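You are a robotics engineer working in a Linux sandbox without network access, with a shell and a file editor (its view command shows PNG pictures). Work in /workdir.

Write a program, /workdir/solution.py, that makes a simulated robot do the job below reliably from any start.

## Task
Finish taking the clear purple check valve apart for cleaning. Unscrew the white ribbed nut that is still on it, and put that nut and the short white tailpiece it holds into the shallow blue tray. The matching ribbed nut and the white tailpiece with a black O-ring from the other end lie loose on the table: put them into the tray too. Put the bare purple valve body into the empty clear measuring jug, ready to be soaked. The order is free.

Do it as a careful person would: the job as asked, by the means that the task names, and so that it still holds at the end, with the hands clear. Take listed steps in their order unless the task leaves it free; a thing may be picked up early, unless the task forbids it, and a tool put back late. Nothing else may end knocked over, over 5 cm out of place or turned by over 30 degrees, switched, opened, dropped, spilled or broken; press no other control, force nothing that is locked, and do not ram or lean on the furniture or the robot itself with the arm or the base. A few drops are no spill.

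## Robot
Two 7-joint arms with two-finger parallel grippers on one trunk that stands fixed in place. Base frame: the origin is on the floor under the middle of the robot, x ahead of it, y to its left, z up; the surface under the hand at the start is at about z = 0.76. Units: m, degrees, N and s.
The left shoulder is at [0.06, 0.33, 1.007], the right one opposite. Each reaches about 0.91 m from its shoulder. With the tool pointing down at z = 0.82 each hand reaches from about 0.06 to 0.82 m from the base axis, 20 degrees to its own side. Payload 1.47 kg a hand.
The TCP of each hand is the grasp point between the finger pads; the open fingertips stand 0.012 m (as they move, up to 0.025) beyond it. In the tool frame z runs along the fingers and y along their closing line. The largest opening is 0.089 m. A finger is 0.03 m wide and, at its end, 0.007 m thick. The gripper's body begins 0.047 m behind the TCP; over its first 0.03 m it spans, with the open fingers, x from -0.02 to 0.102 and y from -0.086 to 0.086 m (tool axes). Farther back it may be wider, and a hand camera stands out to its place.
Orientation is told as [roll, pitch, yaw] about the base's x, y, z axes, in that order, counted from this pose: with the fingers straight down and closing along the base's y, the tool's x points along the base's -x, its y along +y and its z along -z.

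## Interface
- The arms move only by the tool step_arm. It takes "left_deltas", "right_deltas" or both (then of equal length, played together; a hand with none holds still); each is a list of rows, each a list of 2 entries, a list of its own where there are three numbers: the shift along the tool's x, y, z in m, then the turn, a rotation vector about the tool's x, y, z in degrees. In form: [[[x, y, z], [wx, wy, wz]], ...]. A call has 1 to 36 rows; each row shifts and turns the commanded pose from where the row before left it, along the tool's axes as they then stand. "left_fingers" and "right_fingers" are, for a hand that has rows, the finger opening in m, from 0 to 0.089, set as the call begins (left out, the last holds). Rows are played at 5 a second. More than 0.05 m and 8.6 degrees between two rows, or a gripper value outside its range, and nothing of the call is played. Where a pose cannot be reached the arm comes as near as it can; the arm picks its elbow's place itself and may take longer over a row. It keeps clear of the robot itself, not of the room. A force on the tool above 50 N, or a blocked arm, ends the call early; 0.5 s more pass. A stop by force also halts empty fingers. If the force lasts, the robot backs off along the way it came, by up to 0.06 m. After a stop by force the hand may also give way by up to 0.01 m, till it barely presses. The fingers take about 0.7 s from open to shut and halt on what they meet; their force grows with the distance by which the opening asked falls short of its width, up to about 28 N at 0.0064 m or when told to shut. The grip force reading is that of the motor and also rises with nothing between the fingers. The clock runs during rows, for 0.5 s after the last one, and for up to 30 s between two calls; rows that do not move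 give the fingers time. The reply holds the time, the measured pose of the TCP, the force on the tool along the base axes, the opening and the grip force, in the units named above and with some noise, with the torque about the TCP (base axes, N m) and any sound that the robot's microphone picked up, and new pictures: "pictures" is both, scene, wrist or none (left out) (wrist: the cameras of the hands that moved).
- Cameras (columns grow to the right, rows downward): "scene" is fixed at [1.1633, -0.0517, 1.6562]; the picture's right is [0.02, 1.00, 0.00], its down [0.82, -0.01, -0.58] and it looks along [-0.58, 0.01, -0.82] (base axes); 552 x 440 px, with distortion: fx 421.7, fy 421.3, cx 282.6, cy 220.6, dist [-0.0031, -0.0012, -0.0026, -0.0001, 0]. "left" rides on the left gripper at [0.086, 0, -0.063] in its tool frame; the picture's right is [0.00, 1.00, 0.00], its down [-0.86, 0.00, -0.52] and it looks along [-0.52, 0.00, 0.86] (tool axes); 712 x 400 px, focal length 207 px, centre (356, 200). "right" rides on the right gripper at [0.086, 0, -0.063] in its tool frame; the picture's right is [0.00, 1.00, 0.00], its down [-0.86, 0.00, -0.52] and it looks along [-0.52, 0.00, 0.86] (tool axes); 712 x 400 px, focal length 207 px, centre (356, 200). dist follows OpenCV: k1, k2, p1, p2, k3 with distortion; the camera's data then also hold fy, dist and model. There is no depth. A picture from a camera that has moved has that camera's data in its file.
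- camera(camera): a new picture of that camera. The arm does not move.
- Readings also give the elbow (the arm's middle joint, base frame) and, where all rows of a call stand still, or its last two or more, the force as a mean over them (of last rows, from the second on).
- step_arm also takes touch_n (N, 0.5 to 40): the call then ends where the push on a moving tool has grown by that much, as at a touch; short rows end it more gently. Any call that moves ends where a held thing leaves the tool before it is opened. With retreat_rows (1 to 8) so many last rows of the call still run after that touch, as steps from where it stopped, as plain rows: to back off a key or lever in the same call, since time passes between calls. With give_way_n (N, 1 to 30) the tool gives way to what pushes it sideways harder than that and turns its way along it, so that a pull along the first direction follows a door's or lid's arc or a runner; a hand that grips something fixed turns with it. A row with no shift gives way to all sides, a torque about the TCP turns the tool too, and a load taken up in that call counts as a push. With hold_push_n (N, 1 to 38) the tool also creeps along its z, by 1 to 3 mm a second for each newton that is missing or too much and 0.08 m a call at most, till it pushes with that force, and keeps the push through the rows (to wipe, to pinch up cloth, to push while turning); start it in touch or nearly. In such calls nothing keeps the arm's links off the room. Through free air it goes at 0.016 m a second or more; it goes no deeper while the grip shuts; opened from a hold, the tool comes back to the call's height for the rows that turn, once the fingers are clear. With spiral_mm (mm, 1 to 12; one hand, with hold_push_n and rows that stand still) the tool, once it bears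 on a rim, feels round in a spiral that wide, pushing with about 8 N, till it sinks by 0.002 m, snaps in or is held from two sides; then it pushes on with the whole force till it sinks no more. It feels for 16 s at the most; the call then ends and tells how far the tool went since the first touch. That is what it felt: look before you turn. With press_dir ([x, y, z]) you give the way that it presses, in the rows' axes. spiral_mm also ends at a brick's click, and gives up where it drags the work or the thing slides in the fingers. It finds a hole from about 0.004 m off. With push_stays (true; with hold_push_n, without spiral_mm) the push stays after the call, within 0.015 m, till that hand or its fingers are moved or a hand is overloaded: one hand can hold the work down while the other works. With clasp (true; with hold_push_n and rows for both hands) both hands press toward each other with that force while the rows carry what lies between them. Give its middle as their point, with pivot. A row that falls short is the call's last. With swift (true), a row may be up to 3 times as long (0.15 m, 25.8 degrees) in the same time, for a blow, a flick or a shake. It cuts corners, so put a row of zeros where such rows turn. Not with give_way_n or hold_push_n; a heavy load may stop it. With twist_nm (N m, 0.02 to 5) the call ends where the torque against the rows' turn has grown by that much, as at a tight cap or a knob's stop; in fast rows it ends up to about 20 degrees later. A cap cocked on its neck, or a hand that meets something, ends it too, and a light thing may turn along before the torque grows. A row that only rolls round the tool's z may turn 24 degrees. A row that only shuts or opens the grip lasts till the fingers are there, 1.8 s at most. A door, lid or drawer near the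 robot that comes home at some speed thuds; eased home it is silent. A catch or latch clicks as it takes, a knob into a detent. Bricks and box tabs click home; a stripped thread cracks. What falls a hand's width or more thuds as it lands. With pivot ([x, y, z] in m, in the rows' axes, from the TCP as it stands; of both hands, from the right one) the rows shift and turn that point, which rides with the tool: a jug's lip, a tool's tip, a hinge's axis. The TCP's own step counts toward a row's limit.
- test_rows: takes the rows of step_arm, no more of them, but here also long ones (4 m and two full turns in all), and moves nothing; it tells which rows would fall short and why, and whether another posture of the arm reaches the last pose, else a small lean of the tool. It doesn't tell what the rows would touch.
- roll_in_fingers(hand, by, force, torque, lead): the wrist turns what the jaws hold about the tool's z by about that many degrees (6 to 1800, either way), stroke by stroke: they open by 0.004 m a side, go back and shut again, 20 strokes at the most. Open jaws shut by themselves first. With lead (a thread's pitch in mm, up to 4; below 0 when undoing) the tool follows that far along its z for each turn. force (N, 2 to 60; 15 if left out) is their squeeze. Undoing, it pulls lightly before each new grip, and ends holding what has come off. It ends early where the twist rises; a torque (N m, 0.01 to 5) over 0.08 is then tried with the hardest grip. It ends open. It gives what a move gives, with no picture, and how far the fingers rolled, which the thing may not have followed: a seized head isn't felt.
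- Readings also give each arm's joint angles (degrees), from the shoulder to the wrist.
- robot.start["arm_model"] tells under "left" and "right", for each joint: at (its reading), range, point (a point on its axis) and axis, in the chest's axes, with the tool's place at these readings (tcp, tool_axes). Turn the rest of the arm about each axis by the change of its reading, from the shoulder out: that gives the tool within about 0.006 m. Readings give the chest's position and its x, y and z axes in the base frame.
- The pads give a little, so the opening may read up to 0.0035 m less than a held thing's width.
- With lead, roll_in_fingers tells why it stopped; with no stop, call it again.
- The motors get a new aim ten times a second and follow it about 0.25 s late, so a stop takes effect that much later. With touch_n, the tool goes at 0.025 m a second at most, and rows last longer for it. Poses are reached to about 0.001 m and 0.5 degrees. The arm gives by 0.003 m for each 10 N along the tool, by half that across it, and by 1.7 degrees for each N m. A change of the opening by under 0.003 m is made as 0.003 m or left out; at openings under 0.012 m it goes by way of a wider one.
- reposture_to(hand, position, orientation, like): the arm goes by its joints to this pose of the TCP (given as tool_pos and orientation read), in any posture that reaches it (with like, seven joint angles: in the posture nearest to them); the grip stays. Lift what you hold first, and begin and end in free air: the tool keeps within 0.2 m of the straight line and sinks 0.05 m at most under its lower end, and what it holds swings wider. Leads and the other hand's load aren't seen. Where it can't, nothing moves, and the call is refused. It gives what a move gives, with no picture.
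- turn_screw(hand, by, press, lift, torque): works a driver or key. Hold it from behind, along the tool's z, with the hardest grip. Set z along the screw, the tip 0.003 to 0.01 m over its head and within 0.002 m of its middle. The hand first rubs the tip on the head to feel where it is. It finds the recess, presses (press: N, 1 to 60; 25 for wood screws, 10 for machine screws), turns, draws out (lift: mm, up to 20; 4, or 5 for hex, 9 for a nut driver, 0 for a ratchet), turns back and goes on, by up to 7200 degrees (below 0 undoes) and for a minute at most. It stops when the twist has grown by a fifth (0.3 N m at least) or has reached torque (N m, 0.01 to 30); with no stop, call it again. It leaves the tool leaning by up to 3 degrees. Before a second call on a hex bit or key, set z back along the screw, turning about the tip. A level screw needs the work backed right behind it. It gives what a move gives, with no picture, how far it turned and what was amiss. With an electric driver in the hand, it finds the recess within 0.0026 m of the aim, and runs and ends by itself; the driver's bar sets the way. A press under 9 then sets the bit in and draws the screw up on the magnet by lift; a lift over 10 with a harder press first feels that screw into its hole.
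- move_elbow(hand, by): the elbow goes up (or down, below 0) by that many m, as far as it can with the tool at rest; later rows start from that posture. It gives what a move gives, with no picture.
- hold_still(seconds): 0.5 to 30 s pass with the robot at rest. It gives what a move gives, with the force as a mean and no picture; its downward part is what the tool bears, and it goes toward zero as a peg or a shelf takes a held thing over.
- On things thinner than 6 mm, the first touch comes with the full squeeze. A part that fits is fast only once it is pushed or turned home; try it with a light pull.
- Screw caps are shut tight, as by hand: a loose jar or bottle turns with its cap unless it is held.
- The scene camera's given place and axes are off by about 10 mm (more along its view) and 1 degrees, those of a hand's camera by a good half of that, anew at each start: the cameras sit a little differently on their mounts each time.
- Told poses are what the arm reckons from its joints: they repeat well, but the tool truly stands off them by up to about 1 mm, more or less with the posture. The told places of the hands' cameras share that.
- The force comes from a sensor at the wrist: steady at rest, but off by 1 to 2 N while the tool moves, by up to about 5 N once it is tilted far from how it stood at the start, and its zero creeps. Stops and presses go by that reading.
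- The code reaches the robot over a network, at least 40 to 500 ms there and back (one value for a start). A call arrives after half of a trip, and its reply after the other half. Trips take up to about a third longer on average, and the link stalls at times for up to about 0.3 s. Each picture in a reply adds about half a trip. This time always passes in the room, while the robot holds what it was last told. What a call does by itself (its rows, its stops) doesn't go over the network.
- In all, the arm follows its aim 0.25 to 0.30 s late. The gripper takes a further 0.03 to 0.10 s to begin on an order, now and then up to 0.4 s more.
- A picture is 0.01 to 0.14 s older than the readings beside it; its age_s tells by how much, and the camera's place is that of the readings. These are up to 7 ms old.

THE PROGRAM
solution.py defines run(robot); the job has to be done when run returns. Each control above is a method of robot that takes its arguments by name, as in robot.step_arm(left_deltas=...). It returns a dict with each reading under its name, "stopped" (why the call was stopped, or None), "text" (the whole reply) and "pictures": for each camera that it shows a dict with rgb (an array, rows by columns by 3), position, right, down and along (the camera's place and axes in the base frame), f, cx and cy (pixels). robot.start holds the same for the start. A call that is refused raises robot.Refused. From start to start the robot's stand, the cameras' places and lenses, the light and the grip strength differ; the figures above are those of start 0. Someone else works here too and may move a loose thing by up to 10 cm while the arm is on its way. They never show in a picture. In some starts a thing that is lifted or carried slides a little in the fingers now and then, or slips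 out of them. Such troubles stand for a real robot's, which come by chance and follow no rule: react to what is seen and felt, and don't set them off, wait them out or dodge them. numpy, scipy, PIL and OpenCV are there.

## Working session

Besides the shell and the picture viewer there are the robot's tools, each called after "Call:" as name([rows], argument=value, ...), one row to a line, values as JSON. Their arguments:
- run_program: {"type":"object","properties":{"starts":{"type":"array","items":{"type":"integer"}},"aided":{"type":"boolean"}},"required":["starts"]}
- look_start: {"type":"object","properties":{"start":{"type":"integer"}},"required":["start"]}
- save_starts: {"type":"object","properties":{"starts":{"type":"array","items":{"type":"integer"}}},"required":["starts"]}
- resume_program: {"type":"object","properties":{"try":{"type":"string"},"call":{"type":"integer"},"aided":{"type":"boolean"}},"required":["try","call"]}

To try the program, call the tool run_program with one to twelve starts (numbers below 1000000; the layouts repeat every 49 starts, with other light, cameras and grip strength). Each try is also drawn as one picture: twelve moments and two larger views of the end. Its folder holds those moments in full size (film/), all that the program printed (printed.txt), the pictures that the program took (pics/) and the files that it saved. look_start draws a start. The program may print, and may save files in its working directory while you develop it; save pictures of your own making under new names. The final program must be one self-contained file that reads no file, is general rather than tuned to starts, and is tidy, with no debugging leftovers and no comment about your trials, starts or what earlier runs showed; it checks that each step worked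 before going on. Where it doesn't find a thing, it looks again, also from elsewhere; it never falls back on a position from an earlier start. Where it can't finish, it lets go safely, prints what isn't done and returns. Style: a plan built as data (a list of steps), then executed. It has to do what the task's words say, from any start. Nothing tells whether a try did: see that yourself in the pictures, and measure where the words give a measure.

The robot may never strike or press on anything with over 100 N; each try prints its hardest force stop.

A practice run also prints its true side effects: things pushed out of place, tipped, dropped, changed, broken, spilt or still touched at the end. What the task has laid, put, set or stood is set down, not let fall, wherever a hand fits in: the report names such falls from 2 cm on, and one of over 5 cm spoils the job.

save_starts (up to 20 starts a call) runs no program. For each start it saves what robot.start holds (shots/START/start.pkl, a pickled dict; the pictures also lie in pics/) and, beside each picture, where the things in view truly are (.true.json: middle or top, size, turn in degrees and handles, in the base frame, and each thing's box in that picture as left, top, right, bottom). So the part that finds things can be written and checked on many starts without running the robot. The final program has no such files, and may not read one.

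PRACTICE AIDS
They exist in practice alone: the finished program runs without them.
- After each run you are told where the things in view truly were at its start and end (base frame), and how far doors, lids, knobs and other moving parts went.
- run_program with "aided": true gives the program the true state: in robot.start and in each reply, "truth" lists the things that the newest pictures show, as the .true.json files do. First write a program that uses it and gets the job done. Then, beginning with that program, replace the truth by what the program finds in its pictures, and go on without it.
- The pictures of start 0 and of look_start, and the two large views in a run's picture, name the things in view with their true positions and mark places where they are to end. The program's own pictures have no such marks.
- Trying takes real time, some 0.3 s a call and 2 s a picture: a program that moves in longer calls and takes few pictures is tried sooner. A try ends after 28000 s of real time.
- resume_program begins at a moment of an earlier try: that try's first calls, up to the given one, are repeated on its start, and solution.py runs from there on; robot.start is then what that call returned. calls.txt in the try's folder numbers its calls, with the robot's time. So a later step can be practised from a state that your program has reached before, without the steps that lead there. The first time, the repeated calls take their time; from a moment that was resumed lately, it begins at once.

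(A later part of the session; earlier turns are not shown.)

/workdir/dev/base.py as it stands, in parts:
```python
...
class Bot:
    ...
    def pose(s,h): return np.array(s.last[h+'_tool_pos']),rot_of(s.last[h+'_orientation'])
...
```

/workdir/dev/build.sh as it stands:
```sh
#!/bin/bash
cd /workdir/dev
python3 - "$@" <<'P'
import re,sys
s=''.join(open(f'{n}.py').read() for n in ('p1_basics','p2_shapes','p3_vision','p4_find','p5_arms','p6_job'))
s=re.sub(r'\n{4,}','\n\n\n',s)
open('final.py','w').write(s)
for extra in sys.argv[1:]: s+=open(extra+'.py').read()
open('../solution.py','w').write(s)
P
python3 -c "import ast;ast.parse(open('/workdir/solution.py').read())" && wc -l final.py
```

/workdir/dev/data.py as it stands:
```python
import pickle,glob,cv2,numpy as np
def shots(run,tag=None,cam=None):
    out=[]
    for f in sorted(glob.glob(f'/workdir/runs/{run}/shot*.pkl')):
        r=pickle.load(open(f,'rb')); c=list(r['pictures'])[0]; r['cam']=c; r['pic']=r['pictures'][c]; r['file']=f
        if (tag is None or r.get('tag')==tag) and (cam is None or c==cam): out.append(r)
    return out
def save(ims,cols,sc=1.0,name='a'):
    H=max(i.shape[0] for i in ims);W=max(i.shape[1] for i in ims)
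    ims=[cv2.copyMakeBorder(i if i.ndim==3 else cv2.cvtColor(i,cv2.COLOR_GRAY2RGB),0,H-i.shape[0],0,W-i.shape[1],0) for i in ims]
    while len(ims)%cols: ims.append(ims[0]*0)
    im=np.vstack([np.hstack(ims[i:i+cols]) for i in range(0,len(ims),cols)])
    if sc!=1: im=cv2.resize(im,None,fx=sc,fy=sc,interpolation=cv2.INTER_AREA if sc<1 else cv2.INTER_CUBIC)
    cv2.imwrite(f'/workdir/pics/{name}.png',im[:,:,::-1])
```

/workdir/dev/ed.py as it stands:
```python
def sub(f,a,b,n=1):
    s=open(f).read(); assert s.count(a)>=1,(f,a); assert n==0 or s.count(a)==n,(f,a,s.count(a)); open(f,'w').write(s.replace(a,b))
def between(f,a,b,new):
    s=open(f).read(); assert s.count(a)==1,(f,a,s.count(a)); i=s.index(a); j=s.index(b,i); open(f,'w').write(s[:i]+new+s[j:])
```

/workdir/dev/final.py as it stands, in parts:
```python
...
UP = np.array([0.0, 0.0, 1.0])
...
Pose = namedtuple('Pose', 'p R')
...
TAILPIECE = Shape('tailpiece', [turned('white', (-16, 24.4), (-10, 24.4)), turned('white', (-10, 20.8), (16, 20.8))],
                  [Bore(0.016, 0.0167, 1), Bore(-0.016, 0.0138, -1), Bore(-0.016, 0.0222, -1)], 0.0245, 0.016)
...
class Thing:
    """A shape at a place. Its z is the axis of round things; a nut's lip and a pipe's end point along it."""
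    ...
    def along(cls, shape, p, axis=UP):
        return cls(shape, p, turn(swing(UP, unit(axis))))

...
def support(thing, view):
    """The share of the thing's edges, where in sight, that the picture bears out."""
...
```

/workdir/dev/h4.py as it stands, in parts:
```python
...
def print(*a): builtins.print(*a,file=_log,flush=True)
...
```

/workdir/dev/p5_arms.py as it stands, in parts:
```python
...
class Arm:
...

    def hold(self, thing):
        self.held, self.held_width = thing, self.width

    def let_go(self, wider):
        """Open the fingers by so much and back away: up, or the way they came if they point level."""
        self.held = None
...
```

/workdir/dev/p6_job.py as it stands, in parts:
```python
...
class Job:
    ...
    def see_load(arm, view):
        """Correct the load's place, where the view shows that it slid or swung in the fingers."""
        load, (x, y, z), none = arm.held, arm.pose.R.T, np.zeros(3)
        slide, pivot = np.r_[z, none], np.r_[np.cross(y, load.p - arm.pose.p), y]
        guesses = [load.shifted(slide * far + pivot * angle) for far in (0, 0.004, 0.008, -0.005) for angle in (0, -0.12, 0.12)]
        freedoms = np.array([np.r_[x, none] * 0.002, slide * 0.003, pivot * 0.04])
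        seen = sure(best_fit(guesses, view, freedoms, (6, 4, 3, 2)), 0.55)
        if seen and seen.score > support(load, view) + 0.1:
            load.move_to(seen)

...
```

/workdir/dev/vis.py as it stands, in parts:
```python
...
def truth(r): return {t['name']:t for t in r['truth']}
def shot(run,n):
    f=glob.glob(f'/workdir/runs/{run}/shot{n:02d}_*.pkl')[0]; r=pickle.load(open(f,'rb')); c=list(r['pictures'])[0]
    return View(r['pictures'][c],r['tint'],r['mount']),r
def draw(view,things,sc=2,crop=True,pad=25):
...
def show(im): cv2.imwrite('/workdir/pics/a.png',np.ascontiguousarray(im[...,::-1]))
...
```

Call:
run_program(starts=[37,38,39,40,41,42], aided=true)

```text
start 37: the program ran to its end; ended at 349 s after 156 calls; force stops 0; side effects: none; picture: runs/033_start37/film.png
truly, at the start (base frame, m): clear check valve middle [0.624, 0.05, 0.791], turned -24.0 degrees; outlet tailpiece middle [0.591, -0.023, 0.791], turned 156.0 degrees; blue parts tray middle [0.54, -0.15, 0.77], turned -90.0 degrees; inlet tailpiece middle [0.45, 0.05, 0.776], turned -90.0 degrees; parts tray top [0.54, -0.15, 0.764], turned -90.0 degrees; inlet union nut middle [0.42, -0.05, 0.774], turned -90.0 degrees; measuring jug middle [0.865, 0.0, 0.832], turned 0.0 degrees; inlet o-ring middle [0.45, 0.05, 0.791], turned -90.0 degrees; outlet union nut middle [0.599, -0.006, 0.791], turned -24.0 degrees
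truly, at the end (base frame, m): clear check valve middle [0.851, -0.001, 0.827], turned 40.0 degrees; outlet tailpiece middle [0.569, -0.097, 0.78], turned 111.0 degrees; blue parts tray middle [0.54, -0.15, 0.77], turned -90.0 degrees; inlet tailpiece middle [0.509, -0.208, 0.78], turned -94.0 degrees; parts tray top [0.54, -0.15, 0.764], turned -90.0 degrees; inlet union nut middle [0.563, -0.182, 0.778], turned -101.0 degrees; measuring jug middle [0.865, 0.0, 0.832], turned 0.0 degrees; inlet o-ring middle [0.509, -0.208, 0.795], turned -94.0 degrees; grey tailpiece middle [0.56, -0.59, 0.82], turned 90.0 degrees; grey union nut middle [0.56, -0.59, 0.801], turned -90.0 degrees; grey pipe union middle [0.56, -0.59, 0.782], turned -90.0 degrees
truly, parts that move: desk sign back leaf turns from -20 (shut) to 0 (open) degrees: 0 at the start, 0 to 0 on the way, 0 at the end; valve flap turns from 0 (shut) to 50 (open) degrees: -0 at the start, -0 to -0 on the way, -0 at the end
Done.

start 38: the program ran to its end; ended at 338 s after 155 calls; force stops 0; side effects: none; picture: runs/033_start38/film.png
truly, at the start (base frame, m): clear check valve middle [0.624, 0.15, 0.791], turned -24.0 degrees; outlet tailpiece middle [0.591, 0.077, 0.791], turned 156.0 degrees; blue parts tray middle [0.54, -0.05, 0.77], turned -90.0 degrees; inlet tailpiece middle [0.45, 0.15, 0.776], turned -90.0 degrees; parts tray top [0.54, -0.05, 0.764], turned -90.0 degrees; inlet union nut middle [0.42, 0.05, 0.774], turned -90.0 degrees; measuring jug middle [0.865, 0.1, 0.832], turned 0.0 degrees; inlet o-ring middle [0.45, 0.15, 0.791], turned -90.0 degrees
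truly, at the end (base frame, m): clear check valve middle [0.848, 0.101, 0.827], turned 53.0 degrees; outlet tailpiece middle [0.567, 0.004, 0.78], turned 99.0 degrees; blue parts tray middle [0.54, -0.05, 0.77], turned -90.0 degrees; inlet tailpiece middle [0.507, -0.107, 0.78], turned -90.0 degrees; parts tray top [0.54, -0.05, 0.764], turned -90.0 degrees; inlet union nut middle [0.562, -0.082, 0.778], turned -115.0 degrees; measuring jug middle [0.865, 0.1, 0.832], turned 0.0 degrees; grey tailpiece middle [0.56, -0.49, 0.82], turned 90.0 degrees; grey union nut middle [0.56, -0.49, 0.801], turned -90.0 degrees; grey pipe union middle [0.56, -0.49, 0.782], turned -90.0 degrees
truly, parts that move: desk sign back leaf turns from -20 (shut) to 0 (open) degrees: 0 at the start, 0 to 0 on the way, 0 at the end; valve flap turns from 0 (shut) to 50 (open) degrees: -0 at the start, -0 to -0 on the way, -0 at the end
Done.

start 39: the program ran to its end; ended at 292 s after 155 calls; force stops 0; side effects: none; picture: runs/033_start39/film.png
truly, at the start (base frame, m): clear check valve middle [0.624, 0.1, 0.791], turned -24.0 degrees; outlet tailpiece middle [0.591, 0.027, 0.791], turned 156.0 degrees; blue parts tray middle [0.54, -0.1, 0.77], turned -90.0 degrees; inlet tailpiece middle [0.45, 0.1, 0.776], turned -90.0 degrees; parts tray top [0.54, -0.1, 0.764], turned -90.0 degrees; inlet union nut middle [0.42, 0.0, 0.774], turned -90.0 degrees; measuring jug middle [0.865, 0.05, 0.832], turned 0.0 degrees; inlet o-ring middle [0.45, 0.1, 0.791], turned -90.0 degrees
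truly, at the end (base frame, m): clear check valve middle [0.851, 0.049, 0.827], turned 44.0 degrees; outlet tailpiece middle [0.568, -0.046, 0.78], turned 95.0 degrees; blue parts tray middle [0.54, -0.1, 0.77], turned -90.0 degrees; inlet tailpiece middle [0.507, -0.158, 0.78], turned -92.0 degrees; parts tray top [0.54, -0.1, 0.764], turned -90.0 degrees; inlet union nut middle [0.562, -0.131, 0.778], turned -117.0 degrees; measuring jug middle [0.865, 0.05, 0.832], turned 0.0 degrees; grey tailpiece middle [0.56, -0.54, 0.82], turned 90.0 degrees; grey union nut middle [0.56, -0.54, 0.801], turned -90.0 degrees; grey pipe union middle [0.56, -0.54, 0.782], turned -90.0 degrees; inlet o-ring middle [0.507, -0.158, 0.795], turned -92.0 degrees
truly, parts that move: desk sign back leaf turns from -20 (shut) to 0 (open) degrees: 0 at the start, 0 to 0 on the way, 0 at the end; valve flap turns from 0 (shut) to 50 (open) degrees: -0 at the start, -0 to -0 on the way, -0 at the end
Done.

start 40: the program ran to its end; ended at 345 s after 156 calls; force stops 0; side effects: none; picture: runs/033_start40/film.png
truly, at the start (base frame, m): clear check valve middle [0.624, 0.15, 0.791], turned -24.0 degrees; outlet tailpiece middle [0.591, 0.077, 0.791], turned 156.0 degrees; blue parts tray middle [0.54, -0.05, 0.77], turned -90.0 degrees; inlet tailpiece middle [0.45, 0.15, 0.776], turned -90.0 degrees; parts tray top [0.54, -0.05, 0.764], turned -90.0 degrees; inlet union nut middle [0.42, 0.05, 0.774], turned -90.0 degrees; measuring jug middle [0.865, 0.1, 0.832], turned 0.0 degrees; inlet o-ring middle [0.45, 0.15, 0.791], turned -90.0 degrees
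truly, at the end (base frame, m): clear check valve middle [0.851, 0.099, 0.827], turned 53.0 degrees; outlet tailpiece middle [0.568, 0.003, 0.78], turned 99.0 degrees; blue parts tray middle [0.54, -0.05, 0.77], turned -90.0 degrees; inlet tailpiece middle [0.507, -0.108, 0.78], turned -90.0 degrees; parts tray top [0.54, -0.05, 0.764], turned -90.0 degrees; inlet union nut middle [0.561, -0.082, 0.778], turned -115.0 degrees; measuring jug middle [0.865, 0.1, 0.832], turned 0.0 degrees; grey tailpiece middle [0.56, -0.49, 0.82], turned 90.0 degrees; grey union nut middle [0.56, -0.49, 0.801], turned -90.0 degrees; grey pipe union middle [0.56, -0.49, 0.782], turned -90.0 degrees
truly, parts that move: desk sign back leaf turns from -20 (shut) to 0 (open) degrees: 0 at the start, 0 to 0 on the way, 0 at the end; valve flap turns from 0 (shut) to 50 (open) degrees: -0 at the start, -0 to -0 on the way, -0 at the end
Done.

start 41: the program ran to its end; ended at 311 s after 155 calls; force stops 0; side effects: none; picture: runs/033_start41/film.png
truly, at the start (base frame, m): clear check valve middle [0.624, 0.1, 0.791], turned -24.0 degrees; outlet tailpiece middle [0.591, 0.027, 0.791], turned 156.0 degrees; blue parts tray middle [0.54, -0.1, 0.77], turned -90.0 degrees; inlet tailpiece middle [0.45, 0.1, 0.776], turned -90.0 degrees; parts tray top [0.54, -0.1, 0.764], turned -90.0 degrees; inlet union nut middle [0.42, 0.0, 0.774], turned -90.0 degrees; measuring jug middle [0.865, 0.05, 0.832], turned 0.0 degrees; inlet o-ring middle [0.45, 0.1, 0.791], turned -90.0 degrees
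truly, at the end (base frame, m): clear check valve middle [0.85, 0.049, 0.827], turned 49.0 degrees; outlet tailpiece middle [0.568, -0.047, 0.78], turned 114.0 degrees; blue parts tray middle [0.54, -0.1, 0.77], turned -90.0 degrees; inlet tailpiece middle [0.509, -0.158, 0.78], turned -92.0 degrees; parts tray top [0.54, -0.1, 0.764], turned -90.0 degrees; inlet union nut middle [0.562, -0.134, 0.778], turned -116.0 degrees; measuring jug middle [0.865, 0.05, 0.832], turned 0.0 degrees; grey tailpiece middle [0.56, -0.54, 0.82], turned 90.0 degrees; grey union nut middle [0.56, -0.54, 0.801], turned -90.0 degrees; grey pipe union middle [0.56, -0.54, 0.782], turned -90.0 degrees; inlet o-ring middle [0.509, -0.158, 0.795], turned -92.0 degrees
truly, parts that move: desk sign back leaf turns from -20 (shut) to 0 (open) degrees: 0 at the start, 0 to 0 on the way, 0 at the end; valve flap turns from 0 (shut) to 50 (open) degrees: -0 at the start, -0 to -0 on the way, -0 at the end
Done.

start 42: the program ran to its end; ended at 322 s after 156 calls; force stops 0; side effects: none; picture: runs/033_start42/film.png
truly, at the start (base frame, m): clear check valve middle [0.624, 0.15, 0.791], turned -24.0 degrees; outlet tailpiece middle [0.591, 0.077, 0.791], turned 156.0 degrees; blue parts tray middle [0.54, -0.05, 0.77], turned -90.0 degrees; inlet tailpiece middle [0.45, 0.15, 0.776], turned -90.0 degrees; parts tray top [0.54, -0.05, 0.764], turned -90.0 degrees; inlet union nut middle [0.42, 0.05, 0.774], turned -90.0 degrees; measuring jug middle [0.865, 0.1, 0.832], turned 0.0 degrees; inlet o-ring middle [0.45, 0.15, 0.791], turned -90.0 degrees
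truly, at the end (base frame, m): clear check valve middle [0.846, 0.099, 0.827], turned 45.0 degrees; outlet tailpiece middle [0.569, 0.006, 0.78], turned 97.0 degrees; blue parts tray middle [0.54, -0.05, 0.77], turned -90.0 degrees; inlet tailpiece middle [0.51, -0.101, 0.78], turned -89.0 degrees; parts tray top [0.54, -0.05, 0.764], turned -90.0 degrees; inlet union nut middle [0.563, -0.075, 0.778], turned -115.0 degrees; measuring jug middle [0.865, 0.1, 0.832], turned 0.0 degrees; grey tailpiece middle [0.56, -0.49, 0.82], turned 90.0 degrees; grey union nut middle [0.56, -0.49, 0.801], turned -90.0 degrees; grey pipe union middle [0.56, -0.49, 0.782], turned -90.0 degrees
truly, parts that move: desk sign back leaf turns from -20 (shut) to 0 (open) degrees: 0 at the start, 0 to 0 on the way, 0 at the end; valve flap turns from 0 (shut) to 50 (open) degrees: -0 at the start, -0 to -0 on the way, -0 at the end
Done.
```

```bash
cd /workdir && for s in 37 38 39 40 41 42; do echo == $s; grep -E "moved outlet union nut" runs/033_start$s/log.txt | tail -1; grep -c TROUBLE runs/033_start$s/log.txt; done; grep -n -E "moved (inlet|blue)|STEP" runs/033_start42/log.txt | cut -c1-170; grep -n "reach_for_nut" -A60 runs/033_start42/log.txt | tail -42 | cut -c1-190
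```

```text
== 37
      moved outlet union nut [0.517, -0.132, 0.825] -> [0.52, -0.132, 0.778] 0
0
== 38
      moved outlet union nut [0.517, -0.031, 0.825] -> [0.518, -0.031, 0.778] 0
0
== 39
      moved outlet union nut [0.517, -0.08, 0.826] -> [0.519, -0.081, 0.778] 0
0
== 40
      moved outlet union nut [0.518, -0.031, 0.826] -> [0.518, -0.031, 0.778] 0
0
== 41
      moved outlet union nut [0.518, -0.084, 0.825] -> [0.517, -0.083, 0.778] 0
0
== 42
      moved outlet union nut [0.517, -0.027, 0.826] -> [0.519, -0.026, 0.778] 0
0
1:STEP the tray, the jug, the valve and its loose parts are found t=0 cpu=0
10:STEP the left camera is calibrated t=0 cpu=1
26:STEP the right camera is calibrated t=21.6 cpu=1
42:STEP every tailpiece that is off the valve lies in the tray t=41.6 cpu=2
56:      moved inlet tailpiece [0.45, 0.15, 0.776] -> [0.506, -0.106, 0.826] 0
68:      moved inlet tailpiece [0.506, -0.106, 0.826] -> [0.51, -0.101, 0.78] 0
76:STEP every nut that is off the valve lies in the tray t=69.2 cpu=3
90:      moved inlet union nut [0.42, 0.05, 0.774] -> [0.564, -0.076, 0.825] 0
102:      moved inlet union nut [0.564, -0.076, 0.825] -> [0.563, -0.075, 0.778] 0
111:STEP the valve stands on its bare end t=95.0 cpu=4
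145:STEP the nut is unscrewed and laid in the tray t=129.3 cpu=5
221:STEP the tailpiece is lifted off and laid in the tray t=238.0 cpu=6
257:STEP the bare body is in the jug t=263.9 cpu=7
302:STEP a last look at the tray is taken t=310.1 cpu=8
182-   #96 t195.2 r n1 [0.4990 0.1386 0.9025] h-163 t0 F [-0.2 0.0 -0.1] T [0.00 -0.03 -0.01] w 0.0752 [9 57 68 72 -52 82 -126]  
183-   #97 t198.8 r n14 [0.4986 0.1389 0.9027] h-103 t0 F [-0.7 -0.3 0.1] T [0.04 -0.09 -0.01] w 0.0752 [33 39 21 74 -14 69 157]  
184-   #98 t200.5 r n1 [0.4989 0.1391 0.9028] h-103 t0 F [-0.1 1.1 -0.4] T [0.08 0.01 0.00] w 0.0612 [33 39 21 74 -14 69 157]  
185-   #99 t202.5 r n6 [0.4988 0.1390 0.9030] h-73 t0 F [-1.1 0.5 0.6] T [-0.29 0.00 -0.07] w 0.0612 [28 41 28 74 -18 70 130]  
186-   #100 t206.0 r n14 [0.4991 0.1390 0.9049] h-163 t0 F [-0.5 0.0 -0.6] T [-0.04 -0.06 -0.02] w 0.0612 [9 57 67 71 -51 82 -126]  
187-   #101 t209.0 r n11 [0.4989 0.1393 0.9155] h-163 t0 F [-0.2 -0.4 -0.3] T [0.06 -0.03 0.00] w 0.0612 [9 57 69 70 -52 84 -126]  
188-   #102 t209.9 r n1 [0.4989 0.1392 0.9153] h-163 t0 F [-0.2 -0.4 -0.3] T [0.06 -0.03 -0.01] w 0.0612 [9 57 69 70 -52 84 -126]  
189-   #103 t211.1 l n1 [0.4976 0.1453 0.8243] h-81 t90 F [-0.2 0.1 0.0] T [0.01 0.00 0.00] w 0.0889 [-78 86 67 133 23 31 -131]  
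190-   #104 t212.5 l n3 [0.4891 0.1992 0.8244] h-82 t90 F [0.0 0.5 0.0] T [-0.01 -0.01 -0.04] w 0.0889 [-84 81 65 133 22 39 -130]  
191-   #105 t214.3 r n5 [0.4987 0.1389 0.9601] h-163 t0 F [-0.2 -0.1 -0.3] T [0.01 -0.04 -0.01] w 0.0612 [12 55 69 65 -50 89 -128]  
192-   #106 t215.8 r n2 [0.5076 0.0646 0.9594] h-163 t0 F [0.3 -0.1 -0.3] T [-0.01 0.03 -0.01] w 0.0612 [-6 50 76 82 -48 85 -129]  
193-   #107 t217.3 r n4 [0.5175 -0.0265 0.8340] h174 t0 F [-0.2 0.5 -0.4] T [-0.07 -0.03 -0.01] w 0.0612 [-22 50 70 104 -52 66 -107]  
194-   take a place in the tray cost 1.15 room 4.9
195-      moved outlet union nut [0.499, 0.138, 0.885] -> [0.517, -0.027, 0.826] 1
196-   #108 pic 24 right
197-   see_load nut [0.517 -0.027 0.826] tilt 0 s=0.00 ERR [0.5 0.5 0.0] (1) sup 0.75
198-      refit tray [0.541 -0.049 0.760] tilt 0 s=0.73 ERR [1.3 0.9 0.0] (0) by [1.3 0.2 0.0]
199-   #109 t218.9 r n1 [0.5201 -0.0263 0.8339] h173 t0 F [-0.1 -0.1 0.0] T [0.00 -0.02 0.00] w 0.0612 [-22 50 70 104 -53 65 -107]  
200-   take a place in the tray cost 1.07 room 4.9
201-   #110 t220.8 r n6 [0.5179 -0.0264 0.8058] h174 t0 F [-0.4 0.1 -0.2] T [-0.02 -0.07 -0.01] w 0.0612 [-21 52 67 105 -54 63 -107]  
202-   #111 t223.5 r n11 [0.5187 -0.0256 0.7868] h173 t0 F [-0.2 0.0 0.9] T [-0.06 -0.03 -0.01] w 0.0612 [-20 54 65 105 -56 61 -106] STOP 
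203-   #112 t224.7 r n1 [0.5192 -0.0262 0.7869] h173 t0 F [-0.2 0.3 0.4] T [-0.06 -0.03 0.00] w 0.0673 [-19 53 64 105 -56 61 -105]  
204-   #113 t226.1 r n3 [0.5188 -0.0266 0.8418] h173 t0 F [-0.2 -0.1 0.3] T [0.01 -0.03 0.00] w 0.0673 [-22 49 69 104 -51 66 -108]  
205-   #114 t229.4 l n12 [0.2991 0.3991 1.0994] h-60 t0 F [-0.1 0.0 -0.1] T [-0.01 -0.01 0.00] w 0.0889 [-145 54 153 130 -22 100 -46]  
206-   take its parking place cost 0.00 room 313.5
207-   #115 reposture left [-11 -44 -3 131 -2 92 -73] None
208-   #116 t238.0 r n15 [0.5250 -0.0866 0.8820] h65 t31 F [-0.4 0.5 0.0] T [-0.07 -0.06 -0.04] w 0.0889 [-56 34 78 134 -27 19 -28]  
209-   take a viewpoint cost 0.00 room 71.8
210-      moved outlet union nut [0.517, -0.027, 0.826] -> [0.519, -0.026, 0.778] 0
211-   #117 pic 25 right
212-      refit tray [0.540 -0.049 0.760] tilt 0 s=0.85 ERR [-0.0 0.5 0.0] (0) by [-1.3 -0.4 0.0]
213-      refit tailpiece [0.510 -0.101 0.780] tilt 0 s=0.99 ERR [-0.1 -0.1 0.0] (0) by [-0.2 0.0 0.0]
214-      refit nut [0.564 -0.075 0.779] tilt 0 s=1.00 ERR [0.7 0.4 0.5] (0) by [-0.2 0.1 0.0]
215-      refit nut [0.518 -0.025 0.778] tilt 0 s=1.00 ERR [-0.9 0.8 0.5] (0) by [0.7 0.6 0.0]
216-   see_tray 
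217-        tray [0.540 -0.049 0.760] tilt 0 s=0.85 ERR [-0.0 0.5 0.0] (0)
218-        tailpiece [0.510 -0.101 0.780] tilt 0 s=0.99 ERR [-0.1 -0.1 0.0] (0)
219-        nut [0.564 -0.075 0.779] tilt 0 s=1.00 ERR [0.7 0.4 0.5] (0)
220-        nut [0.518 -0.025 0.778] tilt 0 s=1.00 ERR [-0.9 0.8 0.5] (0)
221-STEP the tailpiece is lifted off and laid in the tray t=238.0 cpu=6
222-   #118 t241.5 r n7 [0.4991 0.1390 0.9880] h47 t0 F [-0.1 0.0 -0.1] T [-0.01 -0.04 -0.01] w 0.0749 [21 44 47 61 -31 86 15]  
223-   take the valve body with its tailpiece cost 0.00 room 147.7
```

View /workdir/runs/033_start42/film.png

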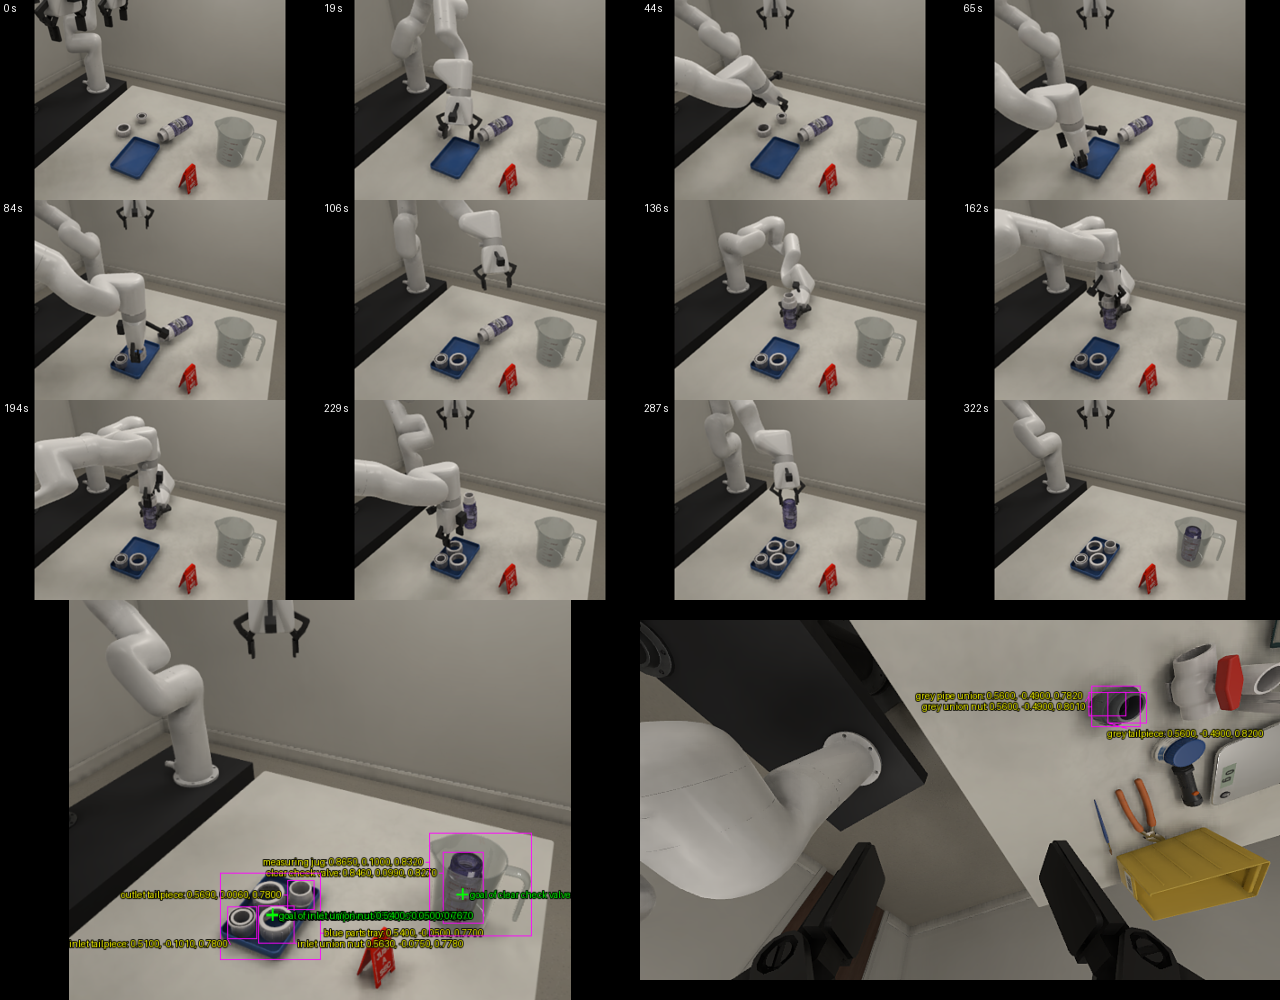

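```bash
cd /workdir && sed -n 42,76p runs/033_start42/log.txt | cut -c1-190; grep -h -E "moved inlet tailpiece" runs/0{18,19,24,33}_*/log.txt | grep -E "0.78\] " | awk '{print $4,$5,$8,$9,$10,$11}' | tr -d '[],' | awk '{printf "%.0f,%.0f ",($3-$1)*1000,($4-$2)*1000}'; echo; grep -h -E "moved outlet tailpiece" runs/0{18,19,24,33}_*/log.txt | grep -E "0.78\] " | awk '{print $4,$5,$8,$9,$10,$11}' | tr -d '[],' | awk '{printf "%.0f,%.0f ",($3-$1)*1000,($4-$2)*1000}'
```

```text
STEP every tailpiece that is off the valve lies in the tray t=41.6 cpu=2
   #20 t44.4 r n6 [0.4478 0.1090 0.8768] h86 t31 F [-0.1 0.1 -0.3] T [0.02 -0.04 -0.03] w 0.0889 [-21 43 69 120 -40 25 -18]  
   take a viewpoint cost 0.00 room 77.9
   #21 pic 10 right
   look_for_ring tailpiece [0.450 0.150 0.776] tilt 0 s=1.00 ERR [-0.2 0.5 0.0] (0)
   #22 t46.9 r n6 [0.4510 0.1502 0.8614] h51 t0 F [0.1 0.2 0.3] T [-0.04 0.01 0.00] w 0.0749 [17 44 46 85 -34 65 19]  
   take the tailpiece cost 0.00 room 24.3
   #23 pic 11 right
      refit tailpiece [0.450 0.150 0.776] tilt 0 s=0.86 ERR [-0.0 0.2 0.0] (0) by [0.2 -0.2 0.0]
   #24 t50.7 r n13 [0.4474 0.1508 0.8007] h51 t0 F [-0.4 0.5 -0.1] T [-0.08 -0.05 0.00] w 0.0749 [18 49 44 88 -38 59 22]  
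   #25 t52.6 r n1 [0.4473 0.1507 0.8009] h51 t0 F [-0.2 0.5 -0.1] T [-0.08 -0.04 0.00] w 0.0493 [18 49 44 88 -38 59 22]  
   #26 t54.4 r n5 [0.4482 0.1511 0.8518] h51 t0 F [-0.5 -0.3 0.1] T [0.02 -0.09 -0.01] w 0.0493 [18 45 46 85 -35 65 20]  
   #27 t57.5 r n7 [0.5051 -0.1073 0.8511] h51 t0 F [-0.3 0.0 -0.5] T [0.00 -0.05 0.00] w 0.0493 [-26 23 56 119 -25 50 -7]  
   take a place in the tray cost -1.50 room 3.3
      moved inlet tailpiece [0.45, 0.15, 0.776] -> [0.506, -0.106, 0.826] 0
   #28 pic 12 right
   see_load tailpiece [0.503 -0.113 0.820] tilt 3 s=0.59 ERR [-2.6 -7.0 -5.6] (0) sup 0.59
      refit tray [0.540 -0.049 0.760] tilt 0 s=0.98 ERR [-0.5 1.2 0.0] (0) by [-0.4 0.5 0.0]
   #29 t59.8 r n1 [0.5074 -0.1026 0.8579] h51 t3 F [-0.4 0.0 -0.5] T [0.00 -0.06 -0.01] w 0.0493 [-27 22 57 121 -24 47 -8]  
   take a place in the tray cost -1.50 room 3.3
   #30 t61.7 r n6 [0.5066 -0.1022 0.8303] h52 t4 F [-0.3 0.1 0.1] T [-0.02 -0.04 0.00] w 0.0493 [-25 25 54 122 -27 43 -6]  
   #31 t64.9 r n11 [0.5083 -0.1021 0.8052] h51 t3 F [0.0 0.0 0.0] T [-0.01 0.01 0.00] w 0.0493 [-21 28 50 122 -31 41 -3] STOP 
   #32 t66.1 r n1 [0.5081 -0.1036 0.8053] h51 t3 F [0.1 0.0 0.0] T [0.00 0.01 0.00] w 0.0551 [-22 28 50 122 -31 41 -3]  
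   #33 t67.5 r n3 [0.5081 -0.1031 0.8606] h51 t3 F [-0.3 0.4 -0.2] T [-0.08 -0.04 -0.02] w 0.0551 [-27 21 56 120 -22 47 -9]  
   #34 t69.2 r n4 [0.5226 -0.0852 0.8826] h65 t31 F [-0.1 -0.2 0.1] T [0.02 -0.01 -0.01] w 0.0889 [-54 28 77 135 -14 17 -38]  
   take a viewpoint cost 0.00 room 72.6
      moved inlet tailpiece [0.506, -0.106, 0.826] -> [0.51, -0.101, 0.78] 0
   #35 pic 13 right
      refit tray [0.540 -0.050 0.760] tilt 0 s=0.89 ERR [0.1 0.5 0.0] (0) by [0.6 -0.7 0.0]
      refit tailpiece [0.510 -0.101 0.780] tilt 0 s=0.98 ERR [0.1 -0.2 0.0] (0) by [1.9 6.5 0.0]
   see_tray 
        tray [0.540 -0.050 0.760] tilt 0 s=0.89 ERR [0.2 0.5 0.0] (0)
        nut [0.420 0.050 0.774] tilt 0 s=0.88 ERR [0.4 0.2 0.5] (0)
        tailpiece [0.510 -0.101 0.780] tilt 0 s=0.98 ERR [0.1 -0.2 0.0] (0)
STEP every nut that is off the valve lies in the tray t=69.2 cpu=3
0,1 1,1 0,1 -1,2 1,2 -1,0 0,1 2,0 -2,-1 1,2 -1,-2 1,1 1,0 16,-3 0,1 1,0 0,0 0,0 0,1 1,1 2,1 -3,-7 1,0 1,-2 -1,1 3,-1 111,-184 -49,-68 0,-1 0,-1 2,2 1,0 2,1 0,0 1,0 1,-1 4,5 
0,0 0,-1 -1,2 0,2 0,1 0,1 -1,1 1,2 1,1 2,0 -1,2 2,4 2,0 1,1 0,0 0,2 -1,1 3,-1 -1,0 -2,-1 -8,-8 1,1 0,1 1,1 0,0 1,1 0,-1 0,2 -1,1 -1,0 3,-1 -1,3 
```

```bash
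cd /workdir/dev && cat > t21.py <<'E'
from vis import *
v,r=shot('033_start42',12); T=truth(r); pose=Pose(*r['pose'])
true=Thing.along(TAILPIECE,T['inlet tailpiece']['centre'],-UP)
est=Thing.along(TAILPIECE,np.array([0.450,0.150,0.776])+pose.p-np.array([0.4473,0.1507,0.8009]),-UP)
y=pose.R[:,1]; cen=Thing(est.shape,est.p-y*(y@(est.p-pose.p)),est.R)
for t in (true,est,cen): print((t.p-pose.p)@pose.R,support(t,v))
show(np.hstack([draw(v,[t],sc=3,crop=False)[500:1200,700:1450] for t in (est,cen)]))
E
python3 t21.py
```

```text
[ 0.001 -0.     0.025] 0.8823343608193769
[0.001 0.003 0.025] 0.39029337565104166
[0.001 0.    0.025] 0.8721437739754865
```

View /workdir/pics/a.png

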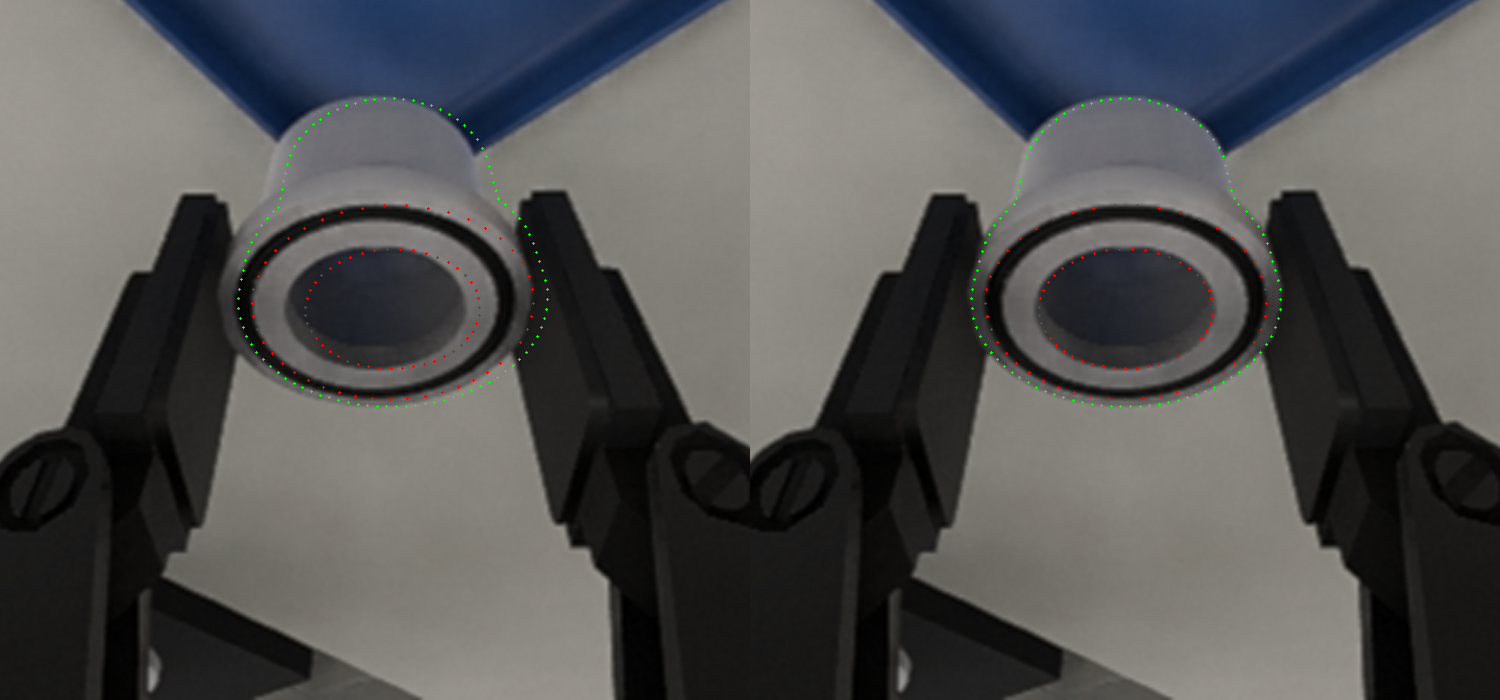

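```bash
cd /workdir/dev && python3 - <<'E'
from ed import *
sub('p5_arms.py','''    def hold(self, thing):
''','''    def hold(self, thing):
        """Take the thing as the load; closing has drawn it to the middle between the pads."""
        closing = self.pose.R[:, 1]
        thing.p = thing.p - closing * (closing @ (thing.p - self.pose.p))
''')
sub('p6_job.py','np.array([np.r_[x, none] * 0.002, slide','np.array([np.r_[x, none] * 0.002, np.r_[y, none] * 0.0005, slide')
E
cat > cfg.py <<'E'

FAULT_CONFIG=dict(stales=[('look_for_ring',1),('look_for_ring',2),('look_for_valve',1),('approach',1),('approach',2),('approach',3),('approach',4),('approach',6),('lay_in_tray',1),('lay_in_tray',2),('lay_in_tray',3),('lay_in_tray',4),('before_jug',1),('before_jug',1)])
E
./build.sh footer cfg faults
```

```text
1505 final.py
```

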